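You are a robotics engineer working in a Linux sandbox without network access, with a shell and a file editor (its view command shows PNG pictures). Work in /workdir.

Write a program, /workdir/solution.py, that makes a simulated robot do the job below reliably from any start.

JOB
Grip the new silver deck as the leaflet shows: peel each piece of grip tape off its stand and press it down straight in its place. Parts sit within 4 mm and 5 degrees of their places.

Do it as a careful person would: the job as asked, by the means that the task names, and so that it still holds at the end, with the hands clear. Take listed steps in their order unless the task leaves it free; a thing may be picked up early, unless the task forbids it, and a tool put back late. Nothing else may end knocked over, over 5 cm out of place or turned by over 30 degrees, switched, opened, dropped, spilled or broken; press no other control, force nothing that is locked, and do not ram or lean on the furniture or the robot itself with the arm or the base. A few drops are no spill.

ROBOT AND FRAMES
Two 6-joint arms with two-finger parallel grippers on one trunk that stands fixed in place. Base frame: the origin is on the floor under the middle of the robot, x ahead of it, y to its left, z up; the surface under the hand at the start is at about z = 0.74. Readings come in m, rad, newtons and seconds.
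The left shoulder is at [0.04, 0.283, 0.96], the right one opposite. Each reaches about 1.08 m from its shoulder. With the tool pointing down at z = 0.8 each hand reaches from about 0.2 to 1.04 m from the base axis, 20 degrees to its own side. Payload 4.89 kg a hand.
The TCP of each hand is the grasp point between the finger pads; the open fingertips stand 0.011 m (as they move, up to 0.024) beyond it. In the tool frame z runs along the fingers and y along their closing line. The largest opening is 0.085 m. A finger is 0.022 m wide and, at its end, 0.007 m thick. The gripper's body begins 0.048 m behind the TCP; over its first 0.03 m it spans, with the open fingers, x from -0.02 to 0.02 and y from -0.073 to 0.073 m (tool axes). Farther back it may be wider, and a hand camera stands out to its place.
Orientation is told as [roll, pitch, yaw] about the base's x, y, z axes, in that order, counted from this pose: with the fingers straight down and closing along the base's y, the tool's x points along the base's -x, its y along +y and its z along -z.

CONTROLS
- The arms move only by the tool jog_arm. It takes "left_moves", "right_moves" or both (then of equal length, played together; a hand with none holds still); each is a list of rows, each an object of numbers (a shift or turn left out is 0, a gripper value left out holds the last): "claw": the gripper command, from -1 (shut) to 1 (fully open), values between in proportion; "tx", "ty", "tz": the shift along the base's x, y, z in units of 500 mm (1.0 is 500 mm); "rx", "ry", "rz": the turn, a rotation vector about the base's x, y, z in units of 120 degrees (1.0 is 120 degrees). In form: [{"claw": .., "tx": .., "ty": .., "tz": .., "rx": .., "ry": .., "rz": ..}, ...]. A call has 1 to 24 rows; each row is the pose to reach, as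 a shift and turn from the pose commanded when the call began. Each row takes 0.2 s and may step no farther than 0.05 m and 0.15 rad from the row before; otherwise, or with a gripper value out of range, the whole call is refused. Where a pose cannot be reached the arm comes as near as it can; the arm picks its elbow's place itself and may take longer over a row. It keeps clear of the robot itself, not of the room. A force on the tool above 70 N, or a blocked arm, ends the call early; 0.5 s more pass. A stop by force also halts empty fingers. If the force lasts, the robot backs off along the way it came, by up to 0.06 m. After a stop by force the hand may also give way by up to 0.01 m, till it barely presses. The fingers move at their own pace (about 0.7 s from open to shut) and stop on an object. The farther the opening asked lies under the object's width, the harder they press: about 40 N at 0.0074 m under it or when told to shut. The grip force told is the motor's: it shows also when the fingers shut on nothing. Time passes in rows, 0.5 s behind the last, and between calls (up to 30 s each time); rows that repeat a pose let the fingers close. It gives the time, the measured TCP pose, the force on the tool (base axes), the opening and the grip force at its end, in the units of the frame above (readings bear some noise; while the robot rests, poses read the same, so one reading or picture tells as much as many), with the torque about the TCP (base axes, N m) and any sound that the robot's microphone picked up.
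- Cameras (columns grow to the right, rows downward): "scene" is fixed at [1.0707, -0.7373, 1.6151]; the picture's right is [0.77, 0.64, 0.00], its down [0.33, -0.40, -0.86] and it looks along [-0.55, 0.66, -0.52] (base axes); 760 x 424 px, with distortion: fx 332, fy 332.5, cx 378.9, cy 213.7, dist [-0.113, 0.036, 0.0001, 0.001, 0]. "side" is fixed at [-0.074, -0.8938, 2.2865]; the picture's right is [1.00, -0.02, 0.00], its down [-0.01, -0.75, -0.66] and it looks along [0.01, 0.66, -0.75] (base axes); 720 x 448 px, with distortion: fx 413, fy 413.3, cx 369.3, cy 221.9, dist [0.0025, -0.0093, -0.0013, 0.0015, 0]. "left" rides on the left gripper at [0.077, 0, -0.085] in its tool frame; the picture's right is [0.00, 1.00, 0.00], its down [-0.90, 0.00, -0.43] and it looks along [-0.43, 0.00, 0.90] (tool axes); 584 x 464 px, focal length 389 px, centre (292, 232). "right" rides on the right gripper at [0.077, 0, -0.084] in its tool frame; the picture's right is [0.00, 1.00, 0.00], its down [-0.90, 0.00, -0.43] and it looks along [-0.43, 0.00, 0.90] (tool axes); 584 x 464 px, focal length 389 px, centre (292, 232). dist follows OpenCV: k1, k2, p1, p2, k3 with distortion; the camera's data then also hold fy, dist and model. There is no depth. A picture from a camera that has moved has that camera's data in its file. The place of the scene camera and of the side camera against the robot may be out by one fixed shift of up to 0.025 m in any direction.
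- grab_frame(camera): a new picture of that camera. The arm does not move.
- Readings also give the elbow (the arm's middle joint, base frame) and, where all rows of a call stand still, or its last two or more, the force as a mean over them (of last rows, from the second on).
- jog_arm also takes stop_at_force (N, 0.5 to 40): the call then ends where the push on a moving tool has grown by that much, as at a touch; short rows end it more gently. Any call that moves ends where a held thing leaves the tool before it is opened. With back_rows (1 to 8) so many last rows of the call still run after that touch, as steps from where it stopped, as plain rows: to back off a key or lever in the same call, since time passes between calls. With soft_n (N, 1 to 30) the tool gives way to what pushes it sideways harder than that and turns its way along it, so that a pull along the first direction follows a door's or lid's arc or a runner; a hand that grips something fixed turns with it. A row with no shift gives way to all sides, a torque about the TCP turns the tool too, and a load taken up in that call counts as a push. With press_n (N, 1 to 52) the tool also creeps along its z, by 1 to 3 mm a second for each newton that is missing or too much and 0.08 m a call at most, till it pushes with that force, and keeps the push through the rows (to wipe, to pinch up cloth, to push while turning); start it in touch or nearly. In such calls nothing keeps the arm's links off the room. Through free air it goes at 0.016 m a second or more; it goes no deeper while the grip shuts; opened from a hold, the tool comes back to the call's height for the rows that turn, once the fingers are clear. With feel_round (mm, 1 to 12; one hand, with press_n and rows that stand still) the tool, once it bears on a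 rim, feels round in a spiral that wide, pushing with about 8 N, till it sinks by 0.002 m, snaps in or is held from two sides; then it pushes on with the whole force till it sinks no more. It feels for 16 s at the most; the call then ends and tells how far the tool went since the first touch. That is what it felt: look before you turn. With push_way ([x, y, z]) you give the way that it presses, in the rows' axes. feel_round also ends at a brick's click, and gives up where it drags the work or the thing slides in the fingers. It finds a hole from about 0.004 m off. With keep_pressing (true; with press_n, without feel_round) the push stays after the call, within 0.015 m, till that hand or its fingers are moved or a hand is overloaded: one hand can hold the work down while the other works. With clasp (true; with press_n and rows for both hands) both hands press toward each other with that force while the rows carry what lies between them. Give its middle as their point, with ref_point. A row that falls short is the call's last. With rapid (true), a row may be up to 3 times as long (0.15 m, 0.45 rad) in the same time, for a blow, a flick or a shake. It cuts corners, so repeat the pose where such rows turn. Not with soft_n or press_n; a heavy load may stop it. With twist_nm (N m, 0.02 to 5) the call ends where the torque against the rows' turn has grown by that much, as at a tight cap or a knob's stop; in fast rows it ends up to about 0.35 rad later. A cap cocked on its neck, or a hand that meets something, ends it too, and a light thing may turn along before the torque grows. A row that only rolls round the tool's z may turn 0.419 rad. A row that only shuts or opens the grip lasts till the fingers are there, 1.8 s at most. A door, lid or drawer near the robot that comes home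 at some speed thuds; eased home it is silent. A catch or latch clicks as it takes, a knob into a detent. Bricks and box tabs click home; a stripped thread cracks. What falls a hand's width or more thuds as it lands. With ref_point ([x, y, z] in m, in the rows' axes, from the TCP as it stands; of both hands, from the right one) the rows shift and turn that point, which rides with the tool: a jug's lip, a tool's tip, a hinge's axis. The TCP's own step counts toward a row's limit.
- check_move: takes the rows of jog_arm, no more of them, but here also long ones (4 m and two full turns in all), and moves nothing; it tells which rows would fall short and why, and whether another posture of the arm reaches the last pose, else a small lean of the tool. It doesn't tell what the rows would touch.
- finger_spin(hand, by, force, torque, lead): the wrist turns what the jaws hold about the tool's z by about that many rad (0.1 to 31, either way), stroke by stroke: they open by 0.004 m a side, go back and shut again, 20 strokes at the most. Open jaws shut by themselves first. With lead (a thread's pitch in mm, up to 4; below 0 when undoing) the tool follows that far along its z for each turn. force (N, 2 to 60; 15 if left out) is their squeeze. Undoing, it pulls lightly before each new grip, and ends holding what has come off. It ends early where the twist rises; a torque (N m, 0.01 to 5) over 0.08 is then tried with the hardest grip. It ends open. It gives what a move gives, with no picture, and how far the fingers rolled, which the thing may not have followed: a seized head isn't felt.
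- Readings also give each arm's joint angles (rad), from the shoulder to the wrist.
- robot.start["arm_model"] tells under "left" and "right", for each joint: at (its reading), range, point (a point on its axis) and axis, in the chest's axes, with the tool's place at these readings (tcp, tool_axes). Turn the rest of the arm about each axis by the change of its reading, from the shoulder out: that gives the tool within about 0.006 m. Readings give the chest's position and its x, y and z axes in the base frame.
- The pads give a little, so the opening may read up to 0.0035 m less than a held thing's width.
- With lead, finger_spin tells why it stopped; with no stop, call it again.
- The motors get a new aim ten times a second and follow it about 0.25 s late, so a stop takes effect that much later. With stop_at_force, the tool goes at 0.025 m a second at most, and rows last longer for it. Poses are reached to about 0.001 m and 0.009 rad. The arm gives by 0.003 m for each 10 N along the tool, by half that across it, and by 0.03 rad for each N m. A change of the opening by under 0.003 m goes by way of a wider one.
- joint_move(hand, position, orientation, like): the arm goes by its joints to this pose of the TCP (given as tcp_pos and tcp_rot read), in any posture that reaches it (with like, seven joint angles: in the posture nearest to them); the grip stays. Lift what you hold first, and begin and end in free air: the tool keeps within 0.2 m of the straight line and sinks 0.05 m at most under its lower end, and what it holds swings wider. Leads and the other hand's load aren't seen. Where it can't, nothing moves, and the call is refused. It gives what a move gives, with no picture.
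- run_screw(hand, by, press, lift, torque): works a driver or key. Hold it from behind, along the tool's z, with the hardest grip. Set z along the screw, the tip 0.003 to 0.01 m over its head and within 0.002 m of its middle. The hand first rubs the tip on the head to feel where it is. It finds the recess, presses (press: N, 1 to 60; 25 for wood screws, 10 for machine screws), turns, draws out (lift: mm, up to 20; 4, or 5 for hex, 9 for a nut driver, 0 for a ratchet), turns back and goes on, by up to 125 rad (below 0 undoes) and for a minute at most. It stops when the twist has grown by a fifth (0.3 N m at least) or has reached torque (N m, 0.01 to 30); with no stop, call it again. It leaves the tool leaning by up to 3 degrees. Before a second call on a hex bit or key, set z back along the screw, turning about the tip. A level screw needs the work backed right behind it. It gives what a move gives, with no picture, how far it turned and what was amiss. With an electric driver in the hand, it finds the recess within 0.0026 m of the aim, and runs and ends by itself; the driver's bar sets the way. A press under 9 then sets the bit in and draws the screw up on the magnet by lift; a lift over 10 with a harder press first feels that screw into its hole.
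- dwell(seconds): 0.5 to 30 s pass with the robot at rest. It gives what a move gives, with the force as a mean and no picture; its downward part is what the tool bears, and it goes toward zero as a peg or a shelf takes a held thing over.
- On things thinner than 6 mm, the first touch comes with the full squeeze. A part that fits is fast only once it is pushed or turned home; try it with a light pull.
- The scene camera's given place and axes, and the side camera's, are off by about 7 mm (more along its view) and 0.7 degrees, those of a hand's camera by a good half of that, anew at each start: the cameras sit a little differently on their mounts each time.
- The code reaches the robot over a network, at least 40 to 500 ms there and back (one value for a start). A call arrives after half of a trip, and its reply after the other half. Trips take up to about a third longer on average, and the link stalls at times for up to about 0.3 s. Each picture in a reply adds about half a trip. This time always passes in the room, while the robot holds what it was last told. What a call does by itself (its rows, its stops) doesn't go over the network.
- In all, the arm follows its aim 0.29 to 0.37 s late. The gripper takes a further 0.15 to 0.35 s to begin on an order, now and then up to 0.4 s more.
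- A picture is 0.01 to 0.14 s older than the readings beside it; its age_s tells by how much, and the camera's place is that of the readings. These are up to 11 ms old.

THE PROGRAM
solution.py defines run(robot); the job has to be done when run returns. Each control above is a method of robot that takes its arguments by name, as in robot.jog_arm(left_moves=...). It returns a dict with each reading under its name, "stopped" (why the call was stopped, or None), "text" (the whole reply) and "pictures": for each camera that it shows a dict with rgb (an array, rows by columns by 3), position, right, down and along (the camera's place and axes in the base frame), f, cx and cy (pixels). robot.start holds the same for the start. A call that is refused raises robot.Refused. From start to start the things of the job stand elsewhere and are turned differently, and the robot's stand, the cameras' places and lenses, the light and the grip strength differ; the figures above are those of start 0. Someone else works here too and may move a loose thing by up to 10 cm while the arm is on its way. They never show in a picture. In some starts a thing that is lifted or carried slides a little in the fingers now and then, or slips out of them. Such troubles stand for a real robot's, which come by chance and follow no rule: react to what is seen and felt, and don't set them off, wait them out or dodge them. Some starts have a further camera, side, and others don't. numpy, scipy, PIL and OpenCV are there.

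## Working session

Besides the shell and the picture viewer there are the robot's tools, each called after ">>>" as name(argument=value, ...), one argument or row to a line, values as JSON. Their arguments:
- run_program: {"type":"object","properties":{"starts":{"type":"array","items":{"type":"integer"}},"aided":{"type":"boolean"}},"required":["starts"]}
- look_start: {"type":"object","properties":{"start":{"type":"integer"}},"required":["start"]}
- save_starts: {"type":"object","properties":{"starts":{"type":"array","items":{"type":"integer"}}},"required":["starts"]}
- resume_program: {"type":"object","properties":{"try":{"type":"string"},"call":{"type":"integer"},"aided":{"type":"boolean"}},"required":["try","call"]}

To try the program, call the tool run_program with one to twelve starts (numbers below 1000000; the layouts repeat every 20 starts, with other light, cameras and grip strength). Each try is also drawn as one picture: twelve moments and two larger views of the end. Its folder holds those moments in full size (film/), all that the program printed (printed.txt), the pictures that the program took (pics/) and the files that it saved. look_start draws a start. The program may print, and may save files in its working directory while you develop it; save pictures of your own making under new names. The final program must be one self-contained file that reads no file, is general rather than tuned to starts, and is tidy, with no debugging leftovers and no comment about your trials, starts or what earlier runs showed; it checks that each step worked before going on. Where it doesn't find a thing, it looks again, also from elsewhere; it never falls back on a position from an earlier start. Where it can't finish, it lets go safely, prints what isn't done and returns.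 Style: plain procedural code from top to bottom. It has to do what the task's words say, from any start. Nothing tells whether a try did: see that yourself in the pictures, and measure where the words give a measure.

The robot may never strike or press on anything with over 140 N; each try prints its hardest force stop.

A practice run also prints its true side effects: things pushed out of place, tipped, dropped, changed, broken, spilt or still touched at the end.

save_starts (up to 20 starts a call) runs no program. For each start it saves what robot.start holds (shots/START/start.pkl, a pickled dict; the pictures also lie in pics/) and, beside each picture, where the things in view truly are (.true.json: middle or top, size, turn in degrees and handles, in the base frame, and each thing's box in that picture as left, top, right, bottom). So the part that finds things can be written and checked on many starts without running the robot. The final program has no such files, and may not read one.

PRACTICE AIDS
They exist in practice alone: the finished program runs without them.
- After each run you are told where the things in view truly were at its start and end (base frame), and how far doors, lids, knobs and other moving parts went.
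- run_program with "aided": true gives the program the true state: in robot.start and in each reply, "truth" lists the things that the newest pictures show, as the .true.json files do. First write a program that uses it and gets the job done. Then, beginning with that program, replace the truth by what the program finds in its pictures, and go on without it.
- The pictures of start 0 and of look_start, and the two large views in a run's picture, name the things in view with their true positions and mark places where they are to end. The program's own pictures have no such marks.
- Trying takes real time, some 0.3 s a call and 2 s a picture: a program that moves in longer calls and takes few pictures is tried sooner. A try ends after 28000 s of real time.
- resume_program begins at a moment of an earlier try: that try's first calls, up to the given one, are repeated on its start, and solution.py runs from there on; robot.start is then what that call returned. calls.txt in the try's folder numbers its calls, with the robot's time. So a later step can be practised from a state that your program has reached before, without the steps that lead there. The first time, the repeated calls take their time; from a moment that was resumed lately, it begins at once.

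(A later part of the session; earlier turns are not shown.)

```bash
cd /workdir && for s in 0 1 3 6 7 11 14 17 18; do echo "=== $s $(grep -c '^STOP' runs/016_start$s/printed.txt)"; grep -E "^  (lay|released|pressed)" runs/016_start$s/printed.txt | cut -c1-100 | head -12; done
```

```text
=== 0 8
  lay [-1.95 -2.22 -0.41] 0.0007 [1.2, -0.7, 0.4]
  lay [ 3.48 -0.22 -0.71] 0.0007 [2.0, -1.5, 0.3]
  lay [-0.72 -0.37 -0.59] 0.0007 [-0.7, -0.8, 0.1]
  released [-5.13  1.91 -4.83]
  pressed [-4.22  2.16 -4.6 ] 154.9
  lay [ 0.49 -1.28 -1.61] 0.001 [0.3, 0.3, 0.1]
  released [-0.07  0.51  2.07]
  pressed [0.27 0.13 1.98] 216.6
  lay [3.71 0.03 0.1 ] 0.0007 [1.0, 0.3, 0.6]
  lay [-0.82  0.13  0.15] 0.0007 [-0.1, 0.1, -0.2]
  released [-0.75 -0.26  0.21]
  pressed [-0.41 -0.4   0.26] 309.4
=== 1 9
  lay [ 3.47 -0.68 -4.08] 0.0008 [-0.1, 2.4, 2.3]
  lay [-3.14 -1.86  4.1 ] 0.0008 [-0.7, -0.4, -0.4]
  lay [ 1.7   0.65 -1.33] 0.0008 [3.2, -0.5, 0.7]
  released [ 1.13  1.17 -0.95]
  pressed [ 0.56  1.35 -0.93] 144.2
  lay [-3.96 -0.1   0.23] 0.0009 [-1.5, 1.5, 0.8]
  lay [ 5.38 -0.73 -2.9 ] 0.0009 [-0.2, -0.7, 0.2]
  lay [-0.73 -1.44  2.19] 0.0009 [-3.1, 2.3, 1.1]
  released [0.8  0.24 3.74]
  pressed [0.89 0.64 3.97] 287.2
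  lay [-0.56 -0.31  0.04] 0.0008 [-1.8, -0.8, 0.0]
  released [-0.7  -0.58 -0.1 ]
=== 3 0
  lay [ 0.24 -1.8  -0.66] 0.001 [0.0, 2.3, 0.5]
  lay [-1.68 -1.38  0.28] 0.001 [1.1, -0.8, -0.5]
  lay [0.05 0.15 0.95] 0.001 [2.8, 0.1, 0.2]
  released [ 1.24  0.03 -3.66]
  pressed [-0.96 -1.03  2.2 ] 164.4
  lay [-1.01 -1.    0.35] 0.0009 [-0.1, -0.2, 0.9]
  released [-1.05 -3.11  0.55]
  pressed [-0.67 -6.48  1.05] 228.4
  lay [-1.96 -0.25 -0.26] 0.001 [-1.8, -0.6, 0.8]
  lay [1.57 1.54 0.2 ] 0.001 [-0.9, 1.6, 0.0]
  lay [-0.14 -1.54 -0.12] 0.001 [0.1, 0.8, -0.9]
  released [ 0.13 -1.37 -0.03]
=== 6 0
  lay [ 1.88 -4.37  0.45] 0.0008 [-0.1, -0.1, 0.4]
  lay [ 1.12  2.24 -4.96] 0.0008 [0.0, 0.5, 1.0]
  lay [-3.26 -1.1   3.73] 0.0008 [-0.8, 0.1, -0.1]
  lay [ 2.21  0.4  -1.75] 0.0008 [0.5, 1.2, 0.9]
  released [0.56 0.6  0.49]
  pressed [1.12 0.7  1.01] 144.8
  lay [-0.36 -2.79  0.24] 0.0006 [0.5, 0.0, -0.2]
  lay [-0.29 -0.88  0.11] 0.0006 [-0.2, 0.6, -0.3]
  released [-0.07 -0.31  0.4 ]
  pressed [ 0.41 -0.4   0.44] 207.2
  lay [ 1.07  0.55 -0.13] 0.0009 [-1.0, 0.0, 0.1]
  released [-0.37  0.78 -0.13]
=== 7 2
  lay [-0.7  -0.89 -0.31] 0.0009 [-0.2, 1.9, 0.5]
  released [-0.71 -0.74 -0.21]
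  pressed [-1.49 -1.62 -0.07] 127.2
  lay [-1.78 -3.24  1.05] 0.0007 [1.1, 0.9, -0.5]
  lay [ 3.42  0.59 -2.29] 0.0007 [0.1, -0.4, 1.2]
  lay [ 0.59 -0.2   0.01] 0.0007 [0.6, 0.9, -0.6]
  released [-2.72 -0.05  1.9 ]
  pressed [-3.07 -0.76  1.65] 205.6
  lay [-2.34 -0.04 -0.36] 0.0009 [-3.9, -1.7, 2.9]
  lay [ 2.07  0.06 -0.02] 0.0009 [-0.3, -0.3, 0.1]
  lay [ 2.08 -0.74  0.61] 0.0009 [0.5, -1.0, -0.5]
  lay [-1.06  0.46 -0.49] 0.0009 [-0.6, -0.3, -0.4]
=== 11 4
  lay [ 1.69 -2.83 -1.07] 0.0005 [-0.5, -0.1, -0.2]
  lay [-2.    0.22  0.04] 0.0005 [0.6, 0.7, 0.3]
  lay [ 3.06 -0.5  -3.5 ] 0.0005 [2.9, -0.1, 0.5]
  lay [-3.01 -0.64  4.03] 0.0005 [0.2, -0.9, -0.6]
  lay [ 0.89 -0.03 -1.29] 0.0005 [-0.8, -0.2, -0.5]
  released [-0.07  8.1  -0.33]
  pressed [ 0.07  7.53 -0.21] 158.1
  lay [ 0.43 -3.99 -0.01] 0.0007 [-0.1, 0.3, 0.9]
  lay [ 0.34 -0.19  0.29] 0.0007 [1.3, 0.6, 1.1]
  released [-0.03 -1.67  0.91]
  pressed [ 0.08 -2.72  0.59] 222.8
  lay [ 1.72 -0.39 -0.23] 0.0008 [0.3, 0.6, 0.4]
=== 14 0
  lay [ 1.83 -2.33 -0.92] 0.0007 [0.9, 0.5, 0.2]
  lay [ 0.39 -0.51  0.77] 0.0007 [-0.4, 0.1, -0.2]
  released [-1.29  0.04  0.21]
  pressed [-1.05 -0.28  0.38] 144.3
  lay [-0.08 -1.52  0.55] 0.0009 [0.6, 0.5, 0.8]
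  lay [ 1.43 -0.78 -1.59] 0.0009 [-0.1, 0.0, -0.1]
  released [ 0.68 -1.12 -0.59]
  pressed [ 1.19 -0.85 -0.02] 217.4
  lay [-1.13  0.29 -0.1 ] 0.0006 [-0.7, -0.1, 1.1]
  released [-0.91  0.34  0.06]
  pressed [-0.52  0.11  0.04] 295.9
  lay [ 3.59  0.17 -0.09] 0.0009 [0.0, -1.1, 0.4]
=== 17 7
  lay [-1.6  -2.88  0.01] 0.0009 [0.0, -0.2, 0.2]
  lay [ 3.31 -0.43 -0.55] 0.0009 [-0.2, -1.1, -0.1]
  lay [-1.98  1.29 -0.64] 0.0009 [1.0, 2.3, 1.5]
  lay [-0.49 -1.31  2.02] 0.0009 [0.4, 0.5, 0.8]
  released [-2.23  0.02 -0.61]
  pressed [-2.07 -1.08 -0.16] 158.2
  lay [ 1.72  0.19 -2.76] 0.0007 [0.6, 0.1, -0.1]
  lay [-0.92 -1.13  3.83] 0.0007 [-0.1, -1.5, -0.2]
  lay [ 1.4  -0.76 -4.34] 0.0007 [-3.1, 1.1, 0.2]
  lay [-0.79  0.03  0.11] 0.0007 [0.8, 0.1, -0.4]
  released [-2.25 -0.2   3.22]
  pressed [-2.07 -1.1   3.51] 249.1
=== 18 1
  lay [-0.   -1.57  0.2 ] 0.0011 [1.1, 2.0, 1.5]
  lay [ 1.07 -1.17 -0.21] 0.0011 [-4.3, 0.0, 0.2]
  released [ 2.9  -0.95 -4.08]
  pressed [ 2.3  -1.07  0.17] 139.9
  lay [-1.39 -1.41 -0.2 ] 0.0006 [0.3, 0.7, 0.5]
  lay [-0.35 -1.87  0.84] 0.0006 [-0.9, 1.4, 1.7]
  lay [0.37 1.93 0.86] 0.0006 [1.3, 0.6, -0.2]
  released [ 1.1   0.59 -0.4 ]
  pressed [ 1.81  0.99 -0.03] 219.2
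  lay [0.47 0.89 0.46] 0.0006 [-1.5, -1.9, 1.8]
  released [-0.88  1.34 -0.05]
  pressed [-0.52  1.25 -0.08] 295.9
```

```bash
cd /workdir && cp solution.py dev/sol_016.py && cat > dev/exp_arm.py <<'EOF'
import numpy as np
from scipy.spatial.transform import Rotation as R
np.set_printoptions(precision=1,suppress=True,linewidth=200)
def run(robot):
    h='left'
    P=np.array(robot.start[h+'_tcp_pos']); Q=R.from_euler('xyz',robot.start[h+'_tcp_rot'])
    log=[]
    def err(r): return np.r_[(np.array(r[h+'_tcp_pos'])-P)*1000, np.degrees((R.from_euler('xyz',r[h+'_tcp_rot'])*Q.inv()).as_rotvec())*10]
    def go(d,rv,n,hold=0):
        nonlocal P,Q
        d=np.array(d,float); rv=np.array(rv,float)
        rows=[dict(zip(('tx','ty','tz','rx','ry','rz'),np.r_[d*k/n/0.5,rv*k/n/np.radians(120)].tolist())) for k in list(range(1,n+1))+[n]*hold]
        r=robot.jog_arm(left_moves=rows); P=P+d; Q=R.from_rotvec(rv)*Q
        return r
    seq=[([0,0.2,0],[0,0,0],5,0),([0,-0.2,0],[0,0,0],5,0),([0,0.2,0],[0,0,0],5,3),([0,-0.2,0],[0,0,0],20,0),([0,0,0],[0,0,1],8,0),([0,0,0],[0,0,-1],8,0),
         ([0.1,0,-0.1],[0,-0.7,0],6,0),([-0.1,0,0.1],[0,0.7,0],6,0),([0.1,0,-0.1],[0,-0.7,0],6,0)]+[([0.0,0.02,0.02*s],[0,0,0],6,0) for s in (1,-1,1,-1)]+[([0.05*s,0.0,0.07*s],[0,0.2*s,0],18,0) for s in (1,-1,1,-1,1,-1)]+[([0.002*s,0.0,0],[0,0,0],1,0) for s in (1,-1,1,-1,1,-1)]
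    out=open('log.txt','w')
    for d,rv,n,hold in seq:
        r=go(d,rv,n,hold); e0=err(r)
        e1=err(robot.dwell(seconds=1.0))
        e2=err(go([0,0,0],[0,0,0],1))
        e3=err(go([0,0,0],[0,0,0],3))
        print(d,rv,n,hold,'|',e0,'|',e1,'|',e2,'|',e3,file=out)
    print(r['text'],file=out)
    c=robot.check_move(right_moves=[dict(tx=-0.9,ty=0.3,tz=-0.3)])
    print({k:v for k,v in c.items()},file=out)
    c=robot.check_move(right_moves=[dict(tx=-0.1,ty=0.1,tz=-0.1)])
    print({k:v for k,v in c.items()},file=out)
    out.close()
EOF
cp dev/exp_arm.py solution.py
```

```text
(no output)
```

>>> run_program(
  starts=[2],
)

```text
start 2: the program ran to its end; ended at 172 s after 102 calls; force stops 0; side effects: none; picture: runs/017_start2/film.png
truly, at the start (base frame, m): black grip tape strip middle [0.622, 0.367, 0.812], turned -90.0 degrees; black grip tape strip middle [0.62, 0.272, 0.812], turned -90.0 degrees; blue grip tape heel piece middle [0.621, -0.112, 0.811], turned -90.0 degrees; black grip tape chevron middle [0.621, 0.172, 0.811], turned -90.0 degrees; blue grip tape chevron middle [0.621, -0.298, 0.811], turned -90.0 degrees; red grip tape chevron middle [0.621, -0.016, 0.811], turned -90.0 degrees; blue grip tape chevron middle [0.621, -0.392, 0.811], turned -90.0 degrees; black grip tape chevron middle [0.621, -0.204, 0.811], turned -90.0 degrees; blue grip tape toe piece middle [0.621, 0.079, 0.811], turned -90.0 degrees; new silver scooter deck middle [0.801, -0.041, 0.856], turned -90.0 degrees; grip tape kit board middle [0.716, -0.02, 0.776], turned -90.0 degrees; grease pot middle [0.876, -0.555, 0.762], turned -100.0 degrees
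truly, at the end (base frame, m): black grip tape strip middle [0.622, 0.367, 0.812], turned -90.0 degrees; black grip tape strip middle [0.62, 0.272, 0.812], turned -90.0 degrees; blue grip tape heel piece middle [0.621, -0.112, 0.811], turned -90.0 degrees; black grip tape chevron middle [0.621, 0.172, 0.811], turned -90.0 degrees; blue grip tape chevron middle [0.621, -0.298, 0.811], turned -90.0 degrees; red grip tape chevron middle [0.621, -0.016, 0.811], turned -90.0 degrees; blue grip tape chevron middle [0.621, -0.392, 0.811], turned -90.0 degrees; black grip tape chevron middle [0.621, -0.204, 0.811], turned -90.0 degrees; blue grip tape toe piece middle [0.621, 0.079, 0.811], turned -90.0 degrees; new silver scooter deck middle [0.801, -0.041, 0.856], turned -90.0 degrees; grip tape kit board middle [0.716, -0.02, 0.776], turned -90.0 degrees; paste pot middle [0.876, 0.515, 0.761], turned -100.0 degrees; grease pot middle [0.876, -0.555, 0.762], turned -100.0 degrees
```

```bash
cd /workdir && cat runs/017_start2/log.txt | cut -c1-1500
```

```text
[0, 0.2, 0] [0, 0, 0] 5 0 | [-0.8  1.   1.7 -2.3  0.   0. ] | [-0.8  0.9  1.6  0.   0.   0. ] | [-0.8  1.   1.6  0.   0.   0. ] | [-0.8  1.   1.6  0.   0.   0. ]
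[0, -0.2, 0] [0, 0, 0] 5 0 | [-1.  -0.1 -1.6  1.7  0.   0. ] | [-1.  -0.1 -1.6  0.   0.   0. ] | [-1.  -0.1 -1.6  0.   0.   0. ] | [-1.  -0.1 -1.6  0.   0.   0. ]
[0, 0.2, 0] [0, 0, 0] 5 3 | [ 1.  -3.7 -2.1  0.   0.   0. ] | [ 1.  -3.8 -2.2  0.   0.   0. ] | [ 1.  -3.8 -2.2  0.   0.   0. ] | [ 1.  -3.8 -2.2  0.   0.   0. ]
[0, -0.2, 0] [0, 0, 0] 20 0 | [-1.4 -0.6 -0.8  0.   0.   0. ] | [-1.2 -0.8 -0.9  0.   0.   0. ] | [-1.2 -0.8 -0.9  0.   0.   0. ] | [-1.2 -0.8 -0.9  0.   0.   0. ]
[0, 0, 0] [0, 0, 1] 8 0 | [-0.1 -0.3 -0.1  0.6  1.   1.1] | [-0.1 -0.3 -0.1  0.6  1.   0. ] | [-0.1 -0.3 -0.1  0.6  1.   0. ] | [-0.1 -0.3 -0.1  0.6  1.   0. ]
[0, 0, 0] [0, 0, -1] 8 0 | [ 0.  -1.2 -0.6  0.   0.  -2.3] | [ 0.  -1.2 -0.6  0.   0.  -2.3] | [ 0.  -1.2 -0.5  0.   0.  -2.3] | [ 0.  -1.2 -0.5  0.   0.  -2.3]
[0.1, 0, -0.1] [0, -0.7, 0] 6 0 | [ 2.4 -1.7  2.4  0.9 -0.  -1.6] | [ 2.3 -1.7  2.5  0.9 -0.  -1.6] | [ 2.3 -1.7  2.5  0.9 -0.  -1.6] | [ 2.3 -1.7  2.5  0.9 -0.  -1.6]
[-0.1, 0, 0.1] [0, 0.7, 0] 6 0 | [ 1.8  1.3  0.  -0.  -2.3 -2.3] | [ 2.1  1.3 -0.2  1.1 -0.  -1.7] | [ 2.1  1.3 -0.2  1.1 -0.  -1.7] | [ 2.1  1.3 -0.2  1.1 -0.  -1.7]
[0.1, 0, -0.1] [0, -0.7, 0] 6 0 | [ 0.6  0.2  1.  -1.8  2.3 -2.6] | [ 0.5  0.3  0.9 -1.3  1.1 -2.3] | [ 0.6  0.3  0.9 -1.3  1.1 -2.3] | [ 0.5  0.3  0.9 -1.3  1.1 -2.3]
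[0.0, 0.02, 0.02] [0, 0, 0] 6 0 | [-0.2 -1.  -1.3 -1.3  1.1 -2.3] | [-0.3 -1.2 -0.5 -1.3  1.1 -2.3] | [-0.3 -1.2 -0.5 -1.3  1.1 -2.3] | [-0.3 -1.2 -0.5 -1.3  1.1 -2.3]
[0.0, 0.02, -0.02] [0, 0, 0] 6 0 | [-0.4  0.2 -0.4 -1.3  1.1 -2.3] | [-0.4  0.2 -0.2 -1.3  1.1 -2.3] | [-0.4  0.2 -0.2 -1.3  1.1 -2.3] | [-0.4  0.2 -0.2 -1.3  1.1 -2.3]
[0.0, 0.02, 0.02] [0, 0, 0] 6 0 | [-0.7 -0.3 -0.8 -1.3  2.3 -2.3] | [-0.7 -0.3 -0.7 -1.3  1.1 -2.3] | [-0.7 -0.3 -0.7 -1.3  1.1 -2.3] | [-0.7 -0.3 -0.7 -1.3  1.1 -2.3]
[0.0, 0.02, -0.02] [0, 0, 0] 6 0 | [ 0.5  0.6 -0.4 -1.3  1.1 -2.3] | [ 0.4  0.6 -0.3 -1.3  1.1 -2.3] | [ 0.4  0.6 -0.3 -1.3  1.1 -2.3] | [ 0.4  0.6 -0.3 -1.3  1.1 -2.3]
[0.05, 0.0, 0.07] [0, 0.2, 0] 18 0 | [ 1.3 -0.7 -0.1 -1.5 -1.7 -2. ] | [ 1.4 -0.7 -0.1 -1.5 -1.7 -2. ] | [ 1.3 -0.7 -0.1 -1.5 -1.7 -2. ] | [ 1.3 -0.7 -0.1 -1.5 -1.7 -2. ]
[-0.05, 0.0, -0.07] [0, -0.2, 0] 18 0 | [ 0.1 -0.1  0.4  0.9  2.3 -2.1] | [ 0.1 -0.1  0.4  0.9  2.3 -2.1] | [ 0.1 -0.1  0.4  0.9  2.3 -2.1] | [ 0.1 -0.1  0.4  0.9  2.3 -2.1]
[0.05, 0.0, 0.07] [0, 0.2, 0] 18 0 | [-0.3  0.5 -0.3 -0.  -1.7 -2.3] | [-0.4  0.6 -0.7 -0.  -1.7 -2.3] | [-0.4  0.6 -0.7 -0.  -1.7 -2.3] | [-0.4  0.6 -0.7 -0.  -1.7 -2.3]
[-0.05, 0.0, -0.07] [0, -0.2, 0] 18 0 | [-0.2 -0.3  1.2  0.   1.7 -1.7] | [-0.2 -0.3  1.3  0.   1.7 -1.7] | [-0.2 -0.3  1.2  0.   1.7 -1.7] | [-0.2 -0.3  1.3  0.   1.7 -1.7]
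[0.05, 0.0, 0.07] [0, 0.2, 0] 18 0 | [-0.1 -0.3  0.3 -0.  -1.1 -1.1] | [ 0.  -0.3  0.3 -0.  -1.1 -1.1] | [ 0.  -0.3  0.3 -0.  -1.1 -1.1] | [ 0.  -0.3  0.3 -0.  -1.1 -1.1]
[-0.05, 0.0, -0.07] [0, -0.2, 0] 18 0 | [-0.3 -0.8 -0.8 -1.3 -1.1 -1.1] | [-0.3 -0.7 -0.8 -1.8  0.  -1.5] | [-0.3 -0.7 -0.8 -1.8  0.  -1.5] | [-0.3 -0.7 -0.8 -1.8  0.  -1.5]
[0.002, 0.0, 0] [0, 0, 0] 1 0 | [-0.4 -0.6 -0.9 -1.8  0.  -1.5] | [-0.4 -0.6 -0.7 -1.8  0.  -1.5] | [-0.4 -0.6 -0.7 -1.8  0.  -1.5] | [-0.4 -0.6 -0.7 -1.8  0.  -1.5]
[-0.002, 0.0, 0] [0, 0, 0] 1 0 | [-0.3 -1.6  0.3 -0.9  0.  -0.7] | [-0.2 -1.6  0.2 -1.8  0.  -1.5] | [-0.2 -1.6  0.2 -1.8  0.  -1.5] | [-0.2 -1.6  0.2 -1.8  0.  -1.5]
[0.002, 0.0, 0] [0, 0, 0] 1 0 | [ 0.3 -0.4 -0.2 -1.8  0.  -1.5] | [ 0.3 -0.3  0.  -1.8  0.  -1.5] | [ 0.3 -0.3  0.  -1.8  0.  -1.5] | [ 0.3 -0.3  0.  -1.8  0.  -1.5]
[-0.002, 0.0, 0] [0, 0, 0] 1 0 | [-0.3  0.1 -0.2 -1.3 -1.1 -1.1] | [-0.5  0.  -0.6 -1.8  0.  -1.5] | [-0.5  0.  -0.6 -1.8  0.  -1.5] | [-0.5  0.  -0.6 -1.8  0.  -1.5]
[0.002, 0.0, 0] [0, 0, 0] 1 0 | [-0.5  0.2 -1.  -1.8  0.  -1.5] | [-0.5  0.2 -0.8 -1.8  0.  -1.5] | [-0.5  0.2 -0.8 -1.8  0.  -1.5] | [-0.5  0.2 -0.8 -1.8  0.  -1.5]
[-0.002, 0.0, 0] [0, 0, 0] 1 0 | [ 0.6  0.1 -0.7 -1.8  0.  -1.5] | [ 0.6  0.1 -0.8 -1.8  0.  -1.5] | [ 0.6  0.1 -0.8 -1.8  0.  -1.5] | [ 0.6  0.1 -0.8 -1.8  0.  -1.5]
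clock: 167.6
left_tcp_pos: [0.6306, 0.2627, 1.0019]
left_tcp_rot: [-0.004, -0.7, 0.0]
left_force: [0.4, -0.1, 0.1]
left_wrist_torque: [-0.01, -0.02, 0.02]
left_grip_width: 0.0849
left_finger_force: 0.1
left_joint angles: [0.054, 0.122, 0.0, 2.171, 2.993, 1.602, 0.04]
left_elbow: [0.1115, 0.4101, 1.3813]
right_tcp_pos: [0.6482, -0.2889, 1.0379]
right_tcp_rot: [0.0, 0.0, 0.0]
right_force: [0.4, -0.1, 0.5]
right_wrist_torque: [0.01, 0.01, 0.0]
right_grip_width: 0.0852
right_finger_force: 0.0
right_joint angles: [-0.005, 0.253, 0.0, 1.553, 1.806, 1.571, -0.005]
right_elbow: [0.1654, -0.4093, 1.3701]
left joints allow a turn about the tool's z of: [2.967, -2.967]
chest position: [-0.0001, -0.0002, 0.9599]
chest axes: [[1.0, 0.0, 0.0], [0.0, 1.0, 0.0], [0.0, 0.0, 1.0]]
{'stopped': None, 'text': 'every row is in reach', 'every row is in reach': '', 'pictures': {}}
{'stopped': None, 'text': 'every row is in reach', 'every row is in reach': '', 'pictures': {}}
```

```bash
cd /workdir && cat > dev/exp_arm.py <<'EOF'
import numpy as np
from scipy.spatial.transform import Rotation as R
np.set_printoptions(precision=2,suppress=True,linewidth=200)
def run(robot):
    h='left'
    P=np.array(robot.start[h+'_tcp_pos']); Q=R.from_euler('xyz',robot.start[h+'_tcp_rot'])
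    def err(r): return np.r_[(np.array(r[h+'_tcp_pos'])-P)*1000, np.degrees((R.from_euler('xyz',r[h+'_tcp_rot'])*Q.inv()).as_rotvec())]
    def go(ds,**kw):
        nonlocal P
        rows=[dict(zip(('tx','ty','tz'),(np.array(d)/0.5).tolist())) for d in ds]
        r=robot.jog_arm(left_moves=rows,**kw); P=P+ds[-1]
        return err(r)
    out=open('log.txt','w')
    Y=np.array([0,1.0,0])
    for name,steps in [('0.05',[0.05]),('0.2',[0.2]),('0.5',[0.5]),('1',[1]),('2',[2]),('5',[5]),('10',[10]),('20',[20]),('40',[40]),('40x4',[40]*4),('40x4+1',[40]*4+[1]),('40x4+0.2',[40]*4+[0.2]),('5x20',[5]*20),('40 then 0.3 call',None)]:
        E=[]
        for k in range(12):
            s=(-1)**k
            if steps is None:
                go([Y*s*0.04]); E.append(go([Y*s*0.0003]))
            else: E.append(go([Y*s*c/1000 for c in np.cumsum(steps)]))
        E=np.array(E)
        print(name,'mean',E.mean(0),'sd',E.std(0),'dif',np.diff(E,axis=0).std(0)[:3]/1.414,file=out)
    for rows in ([dict(tx=-0.8,ty=0.6,tz=-0.3,ry=-0.5)],[dict(tx=0.2),dict(tx=1.0),dict(tx=1.6)]):
        try: print(robot.check_move(right_moves=rows),file=out)
        except robot.Refused as e: print('refused',e,file=out)
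    out.close()
EOF
cp dev/exp_arm.py solution.py; grep -n grab_frame runs/016_start11/calls.txt | sed -n 9,22p | tr '\n' ' '; ls runs/016_start11/pics/*left.png | sed -n 6,20p | xargs -n1 basename | tr '\n' ' '; ls runs/016_start0/pics/*left.png | sed -n 6,24p | xargs -n1 basename | tr '\n' ' '; head -20 runs/016_start0/printed.txt | cut -c1-80 | grep -v -E "^(right|left|chest)"
```

```text
21:21 37.6 s grab_frame 24:24 70.7 s grab_frame 30:30 83.8 s grab_frame 32:32 89.7 s grab_frame 35:35 99.0 s grab_frame 38:38 108.3 s grab_frame 41:41 117.8 s grab_frame 44:44 127.1 s grab_frame 47:47 132.5 s grab_frame 55:55 158.3 s grab_frame 57:57 163.2 s grab_frame 63:63 176.4 s grab_frame 65:65 182.4 s grab_frame 68:68 191.7 s grab_frame 015_left.png 030_left.png 038_left.png 041_left.png 045_left.png 049_left.png 053_left.png 057_left.png 060_left.png 071_left.png 073_left.png 081_left.png 083_left.png 087_left.png 091_left.png 015_left.png 031_left.png 039_left.png 042_left.png 046_left.png 050_left.png 053_left.png 064_left.png 067_left.png 074_left.png 077_left.png 080_left.png 091_left.png 093_left.png 100_left.png 104_left.png 109_left.png 112_left.png 126_left.png SHARES [0.99 0.93 0.98 0.94 0.95 0.9  0.99 0.94] level 779.7514205178846 deck [7
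  pick left [ 0.36 -0.36 -0.66] 77.2
  shut 0.0007 [0.1, 0.6, 0.7]
  peeled 0.0007 [0.2, -0.7, 0.6]
  hover [ 0.31 -0.1   0.06] 0.86 0.0007
  lay [-1.95 -2.22 -0.41] 0.0007 [1.2, -0.7, 0.4]
  lay [ 3.48 -0.22 -0.71] 0.0007 [2.0, -1.5, 0.3]
  lay [-0.72 -0.37 -0.59] 0.0007 [-0.7, -0.8, 0.1]
  released [-5.13  1.91 -4.83]
  press 90 4.0 [-0.9, -2.3, 8.9]
  press 90 7.9 [-6.4, 0.5, 17.7]
  press 90 9.2 [-5.5, 2.1, 19.8]
  press 90 9.9 [-4.4, -1.5, 21.8]
  press 90 9.9 [-5.9, 0.9, 20.2]
  pressed [-4.22  2.16 -4.6 ] 154.9
The black near strip is pressed down 4.7 mm and 4.6 degrees from its place.
  pick left [ 0.25 -0.74 -0.37] 160.3
  shut 0.001 [-0.2, 0.0, 0.8]
  peeled 0.001 [-0.8, 0.2, 0.2]
  hover [0.14 0.38 0.02] 0.89 0.001
```

>>> run_program(
  starts=[2,3],
)

```text
start 2: the program ran to its end; ended at 268 s after 182 calls; force stops 0; side effects: none; picture: runs/018_start2/film.png
truly, at the start (base frame, m): black grip tape strip middle [0.622, 0.367, 0.812], turned -90.0 degrees; black grip tape strip middle [0.62, 0.272, 0.812], turned -90.0 degrees; blue grip tape heel piece middle [0.621, -0.112, 0.811], turned -90.0 degrees; black grip tape chevron middle [0.621, 0.172, 0.811], turned -90.0 degrees; blue grip tape chevron middle [0.621, -0.298, 0.811], turned -90.0 degrees; red grip tape chevron middle [0.621, -0.016, 0.811], turned -90.0 degrees; blue grip tape chevron middle [0.621, -0.392, 0.811], turned -90.0 degrees; black grip tape chevron middle [0.621, -0.204, 0.811], turned -90.0 degrees; blue grip tape toe piece middle [0.621, 0.079, 0.811], turned -90.0 degrees; new silver scooter deck middle [0.801, -0.041, 0.856], turned -90.0 degrees; grip tape kit board middle [0.716, -0.02, 0.776], turned -90.0 degrees; grease pot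 middle [0.876, -0.555, 0.762], turned -100.0 degrees
truly, at the end (base frame, m): black grip tape strip middle [0.622, 0.367, 0.812], turned -90.0 degrees; black grip tape strip middle [0.62, 0.272, 0.812], turned -90.0 degrees; blue grip tape heel piece middle [0.621, -0.112, 0.811], turned -90.0 degrees; black grip tape chevron middle [0.621, 0.172, 0.811], turned -90.0 degrees; blue grip tape chevron middle [0.621, -0.298, 0.811], turned -90.0 degrees; red grip tape chevron middle [0.621, -0.016, 0.811], turned -90.0 degrees; blue grip tape chevron middle [0.621, -0.392, 0.811], turned -90.0 degrees; black grip tape chevron middle [0.621, -0.204, 0.811], turned -90.0 degrees; blue grip tape toe piece middle [0.621, 0.079, 0.811], turned -90.0 degrees; new silver scooter deck middle [0.801, -0.041, 0.856], turned -90.0 degrees; grip tape kit board middle [0.716, -0.02, 0.776], turned -90.0 degrees; grease pot middle [0.876, -0.555, 0.762], turned -100.0 degrees

start 3: the program ran to its end; ended at 307 s after 182 calls; force stops 0; side effects: none; picture: runs/018_start3/film.png
truly, at the start (base frame, m): black grip tape strip middle [0.722, 0.467, 0.812], turned -90.0 degrees; black grip tape strip middle [0.72, 0.372, 0.812], turned -90.0 degrees; blue grip tape heel piece middle [0.721, -0.012, 0.811], turned -90.0 degrees; black grip tape chevron middle [0.721, 0.272, 0.811], turned -90.0 degrees; blue grip tape chevron middle [0.721, -0.198, 0.811], turned -90.0 degrees; red grip tape chevron middle [0.721, 0.084, 0.811], turned -90.0 degrees; blue grip tape chevron middle [0.721, -0.292, 0.811], turned -90.0 degrees; black grip tape chevron middle [0.721, -0.104, 0.811], turned -90.0 degrees; blue grip tape toe piece middle [0.721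, 0.179, 0.811], turned -90.0 degrees; grip tape kit board middle [0.816, 0.08, 0.776], turned -90.0 degrees
truly, at the end (base frame, m): black grip tape strip middle [0.722, 0.467, 0.812], turned -90.0 degrees; black grip tape strip middle [0.72, 0.372, 0.812], turned -90.0 degrees; blue grip tape heel piece middle [0.721, -0.012, 0.811], turned -90.0 degrees; black grip tape chevron middle [0.721, 0.272, 0.811], turned -90.0 degrees; blue grip tape chevron middle [0.721, -0.198, 0.811], turned -90.0 degrees; red grip tape chevron middle [0.721, 0.084, 0.811], turned -90.0 degrees; blue grip tape chevron middle [0.721, -0.292, 0.811], turned -90.0 degrees; black grip tape chevron middle [0.721, -0.104, 0.811], turned -90.0 degrees; blue grip tape toe piece middle [0.721, 0.179, 0.811], turned -90.0 degrees; grip tape kit board middle [0.816, 0.08, 0.776], turned -90.0 degrees
```

```bash
cd /workdir && cat runs/018_start2/log.txt runs/018_start3/log.txt | cut -c1-700; cp dev/sol_016.py solution.py; python3 - <<'EOF'
import cv2,numpy as np
def L(p):
    im=cv2.imread(p); return np.ascontiguousarray(np.clip(255*(im/255.)**0.75*1.05,0,255).astype(np.uint8)[::-1,::-1])
a=[L('runs/016_start11/pics/%03d_left.png'%k) for k in (53,57,60)]+[L('runs/016_start0/pics/%03d_left.png'%k) for k in (46,50,53)]
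cv2.imwrite('tmp/x.png',np.vstack([np.hstack(a[:3]),np.hstack(a[3:])]))
EOF
```

```text
0.05 mean [-0.02 -0.03 -0.03  0.    0.    0.  ] sd [0.06 0.27 0.06 0.   0.   0.  ] dif [0.05 0.28 0.07]
0.2 mean [-0.2  -0.13  0.02  0.    0.    0.  ] sd [0.32 0.39 0.15 0.   0.   0.  ] dif [0.23 0.29 0.09]
0.5 mean [ 0.77 -0.61 -0.32  0.    0.    0.  ] sd [0.55 0.4  0.18 0.   0.   0.  ] dif [0.32 0.37 0.12]
1 mean [ 0.1  -0.08  0.12  0.    0.    0.  ] sd [0.52 0.42 0.4  0.   0.   0.  ] dif [0.32 0.45 0.28]
2 mean [ 0.14  0.03 -0.04  0.    0.    0.  ] sd [0.41 0.53 0.12 0.   0.   0.  ] dif [0.31 0.27 0.13]
5 mean [-0.15 -0.55 -0.46  0.    0.    0.  ] sd [0.67 0.51 0.45 0.   0.   0.  ] dif [0.45 0.5  0.33]
10 mean [ 0.42 -0.27 -0.16 -0.03  0.    0.  ] sd [0.68 0.59 0.52 0.05 0.   0.  ] dif [0.53 0.42 0.67]
20 mean [-0.1  -0.04 -0.36  0.    0.    0.  ] sd [1.52 0.87 1.23 0.11 0.   0.  ] dif [0.72 0.63 0.9 ]
40 mean [ 0.54 -1.01 -0.13 -0.02  0.    0.  ] sd [1.38 1.5  1.77 0.14 0.   0.  ] dif [1.07 1.14 1.07]
40x4 mean [-0.36 -0.97 -0.16 -0.    0.    0.  ] sd [1.46 1.34 1.36 0.22 0.   0.  ] dif [1.38 1.04 1.42]
40x4+1 mean [-0.28 -0.48 -0.32 -0.01  0.    0.  ] sd [0.83 1.33 0.69 0.11 0.   0.  ] dif [0.81 1.33 0.83]
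40x4+0.2 mean [-0.78 -0.23 -0.21  0.    0.    0.  ] sd [1.22 1.02 0.85 0.11 0.   0.  ] dif [1.41 0.96 0.66]
5x20 mean [-0.   -0.34  0.    0.    0.    0.  ] sd [0.64 0.36 0.35 0.   0.   0.  ] dif [0.65 0.4  0.31]
40 then 0.3 call mean [-0.31 -0.59 -0.35  0.    0.    0.  ] sd [0.89 0.87 1.54 0.   0.   0.  ] dif [0.69 0.51 1.27]
{'stopped': None, 'text': 'every row is in reach', 'every row is in reach': '', 'pictures': {}}
{'stopped': None, 'text': 'right hand would fall short: row 2, 3 (row 2: joint 3 at its end (1 is at the shoulder); short by 0.235 m and 0.0 rad; no clear posture reaches the last pose from here)', 'right hand would fall short': 'row 2, 3 (row 2: joint 3 at its end (1 is at the shoulder); short by 0.235 m and 0.0 rad; no clear posture reaches the last pose from here)', 'pictures': {}}
0.05 mean [-0.02  0.22  0.18  0.    0.    0.  ] sd [0.08 0.36 0.06 0.   0.   0.  ] dif [0.08 0.32 0.04]
0.2 mean [-0.02 -0.29 -0.02  0.    0.    0.  ] sd [0.04 0.48 0.42 0.   0.   0.  ] dif [0.03 0.31 0.23]
0.5 mean [0.03 0.2  0.08 0.   0.   0.  ] sd [0.19 0.35 0.18 0.   0.   0.  ] dif [0.15 0.3  0.11]
1 mean [-0.15  0.47  0.04  0.    0.    0.  ] sd [0.36 0.51 0.08 0.   0.   0.  ] dif [0.37 0.6  0.05]
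2 mean [-0.38 -0.27 -0.32  0.    0.    0.  ] sd [0.59 0.41 0.44 0.   0.   0.  ] dif [0.54 0.4  0.26]
5 mean [-0.32 -0.35 -0.17  0.    0.    0.  ] sd [0.26 0.31 0.63 0.   0.   0.  ] dif [0.21 0.23 0.5 ]
10 mean [-0.16  0.38 -0.22 -0.03  0.    0.  ] sd [0.58 0.39 0.41 0.05 0.   0.  ] dif [0.33 0.24 0.38]
20 mean [-0.12  0.33 -0.02  0.01  0.    0.  ] sd [0.5  0.55 0.66 0.11 0.   0.  ] dif [0.46 0.4  0.5 ]
40 mean [ 0.18 -0.02 -0.82  0.01 -0.01 -0.  ] sd [0.77 0.59 1.01 0.1  0.06 0.  ] dif [0.47 0.46 0.75]
40x4 mean [ 0.48 -0.31 -0.32 -0.    0.    0.  ] sd [1.01 1.44 0.73 0.18 0.   0.  ] dif [1.23 1.08 0.45]
40x4+1 mean [-0.44 -0.02  0.33 -0.01  0.    0.  ] sd [0.92 0.89 0.89 0.1  0.   0.  ] dif [0.84 0.74 0.98]
40x4+0.2 mean [ 0.15  0.13  0.16 -0.03  0.    0.  ] sd [0.57 0.98 0.88 0.1  0.   0.  ] dif [0.67 0.67 0.9 ]
5x20 mean [ 0.19 -0.02  0.01  0.    0.    0.  ] sd [0.47 0.33 0.63 0.   0.   0.  ] dif [0.45 0.35 0.74]
40 then 0.3 call mean [0.16 0.25 0.78 0.   0.   0.  ] sd [1.05 0.95 0.82 0.   0.   0.  ] dif [0.53 0.7  0.64]
{'stopped': None, 'text': "right hand would fall short: row 1 (row 1: the arm would meet the robot's body; short by 0.019 m and 0.035 rad; no clear posture reaches the last pose from here; it does with the tool turned by [-0.087, 0.192, -0.157] rad about the base axes)", 'right hand would fall short': "row 1 (row 1: the arm would meet the robot's body; short by 0.019 m and 0.035 rad; no clear posture reaches the last pose from here; it does with the tool turned by [-0.087, 0.192, -0.157] rad about the base axes)", 'pictures': {}}
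{'stopped': None, 'text': 'right hand would fall short: row 2, 3 (row 2: joint 3 at its end (1 is at the shoulder); short by 0.183 m and 0.0 rad; no clear posture reaches the last pose from here)', 'right hand would fall short': 'row 2, 3 (row 2: joint 3 at its end (1 is at the shoulder); short by 0.183 m and 0.0 rad; no clear posture reaches the last pose from here)', 'pictures': {}}
```

View /workdir/tmp/x.png

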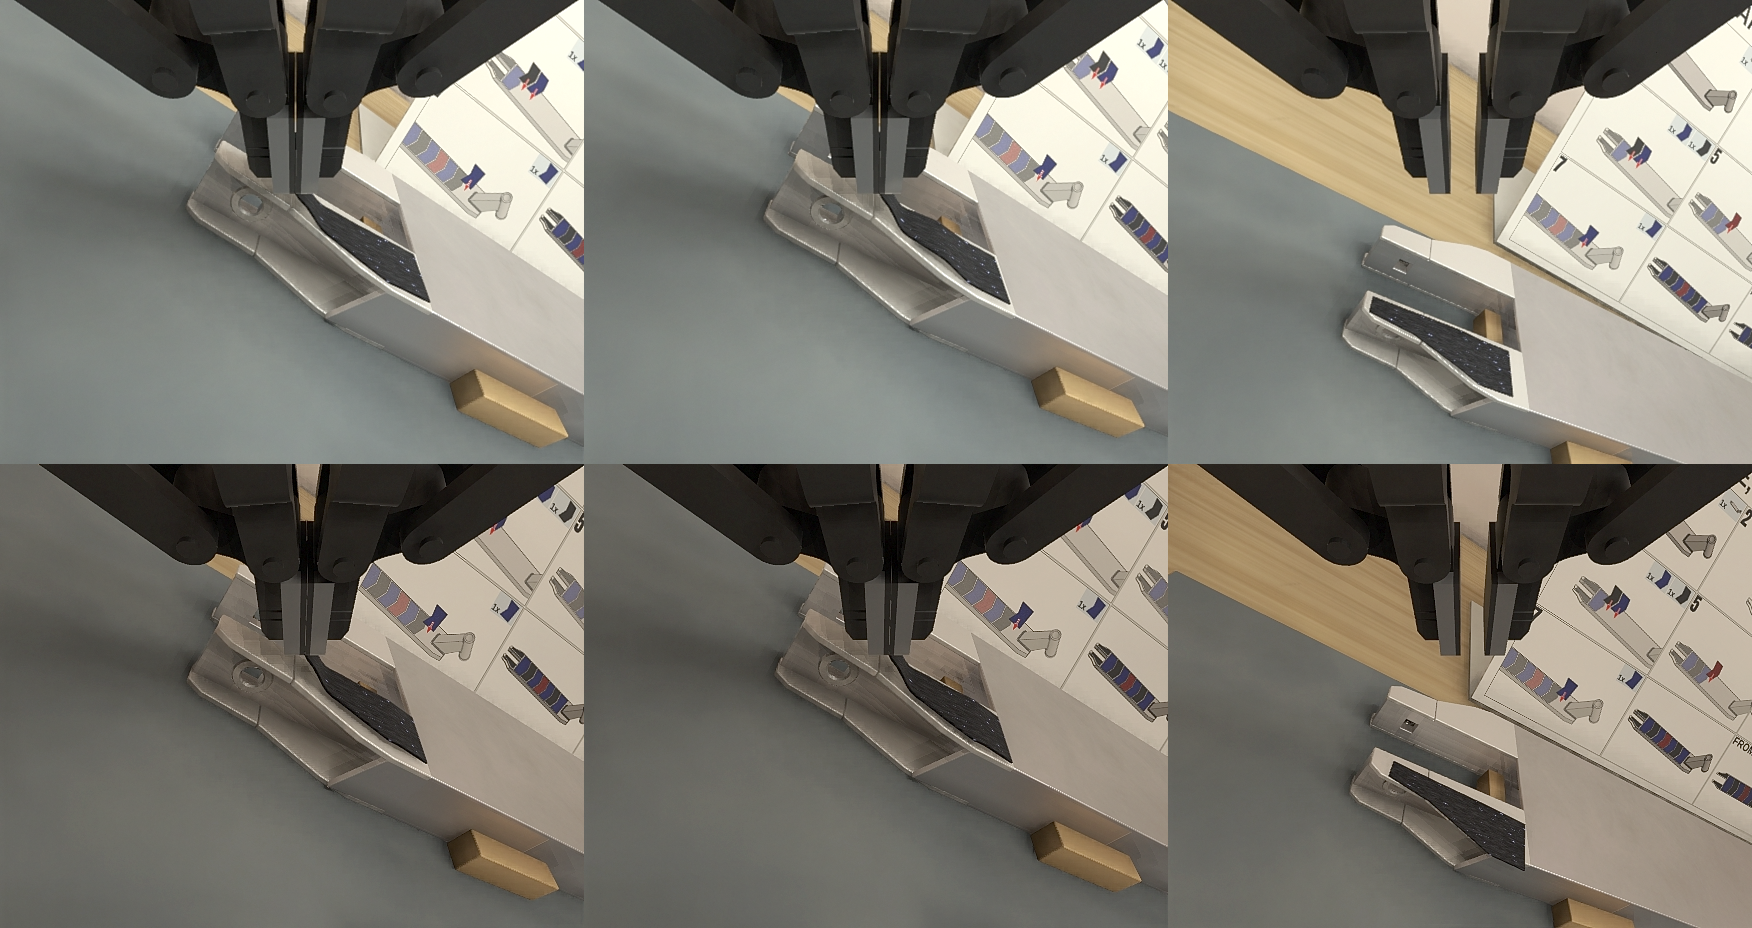

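```bash
cd /workdir && python3 - <<'EOF'
import cv2,numpy as np
def L(p):
    im=cv2.imread(p); im=np.ascontiguousarray(np.clip(255*(im/255.)**0.6*1.05,0,255).astype(np.uint8)[::-1,::-1])
    return cv2.resize(im[165:320,270:450],None,fx=3,fy=3,interpolation=cv2.INTER_CUBIC)
a=[L('runs/016_start11/pics/%03d_left.png'%k) for k in (41,45,49,53,57)]+[L('runs/016_start0/pics/%03d_left.png'%k) for k in (42,46,50)]+[L('runs/016_start11/pics/038_left.png')]
cv2.imwrite('tmp/x.png',np.vstack([np.hstack(a[:3]),np.hstack(a[3:6]),np.hstack(a[6:9])]))
EOF
grep -h "^STOP" runs/016_start0/printed.txt | grep -v "None.*orce" | cut -c1-400 | head -5; grep -h -B1 -A1 "reach" runs/016_start0/printed.txt | head -12 | cut -c1-400; ls runs/013_start0 | head -50
```

```text
STOP right None [-4.67  0.18 18.59] [1.0, -0.1, 0.1] each, approached as far as the arm can: row 6 (row 6: the arm would meet the robot's body; short by 0.007 m and 0.017 rad)
STOP right None [ 15.66  -0.08 -66.03] [0.6, -0.7, -0.2] out of reach, approached as far as the arm can: row 1 (row 1: the arm would meet the robot's body; short by 0.01 m and 0.035 rad)
STOP right None [-4.93  0.39 18.89] [0.3, 0.6, -0.5]  reach, approached as far as the arm can: row 6 (row 6: the arm would meet the robot's body; short by 0.007 m and 0.017 rad)
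STOP right None [ 15.13  -0.43 -65.89] [0.0, 0.8, -0.1] out of reach, approached as far as the arm can: row 1 (row 1: the arm would meet the robot's body; short by 0.01 m and 0.035 rad)
STOP right None [-4.66  0.37 19.17] [-0.3, 0.1, 0.0] ut of reach, approached as far as the arm can: row 6 (row 6: the arm would meet the robot's body; short by 0.007 m and 0.017 rad)
chest axes: [[1.0, 0.0001, 0.0], [-0.0001, 1.0, 0.0], [0.0, 0.0, 1.0]]
STOP right None [ 15.66  -0.08 -66.03] [0.6, -0.7, -0.2] out of reach, approached as far as the arm can: row 1 (row 1: the arm would meet the robot's body; short by 0.01 m and 0.035 rad)
right joints allow a turn about the tool's z of: [1.396, -4.538]
--
  pick right [ 0.23 -0.51  0.32] 472.1
STOP right None [-4.93  0.39 18.89] [0.3, 0.6, -0.5]  reach, approached as far as the arm can: row 6 (row 6: the arm would meet the robot's body; short by 0.007 m and 0.017 rad)
right joints allow a turn about the tool's z of: [1.396, -4.538]
--
chest axes: [[1.0, 0.0, 0.0001], [0.0, 1.0, 0.0], [-0.0001, 0.0, 1.0]]
STOP right None [ 15.13  -0.43 -65.89] [0.0, 0.8, -0.1] out of reach, approached as far as the arm can: row 1 (row 1: the arm would meet the robot's body; short by 0.01 m and 0.035 rad)
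right joints allow a turn about the tool's z of: [1.396, -4.538]
--
bpress.pkl
bpress.png
calls.txt
dpress.pkl
dpress.png
epress.pkl
epress.png
film
film.png
pics
printed.txt
solution.py
```

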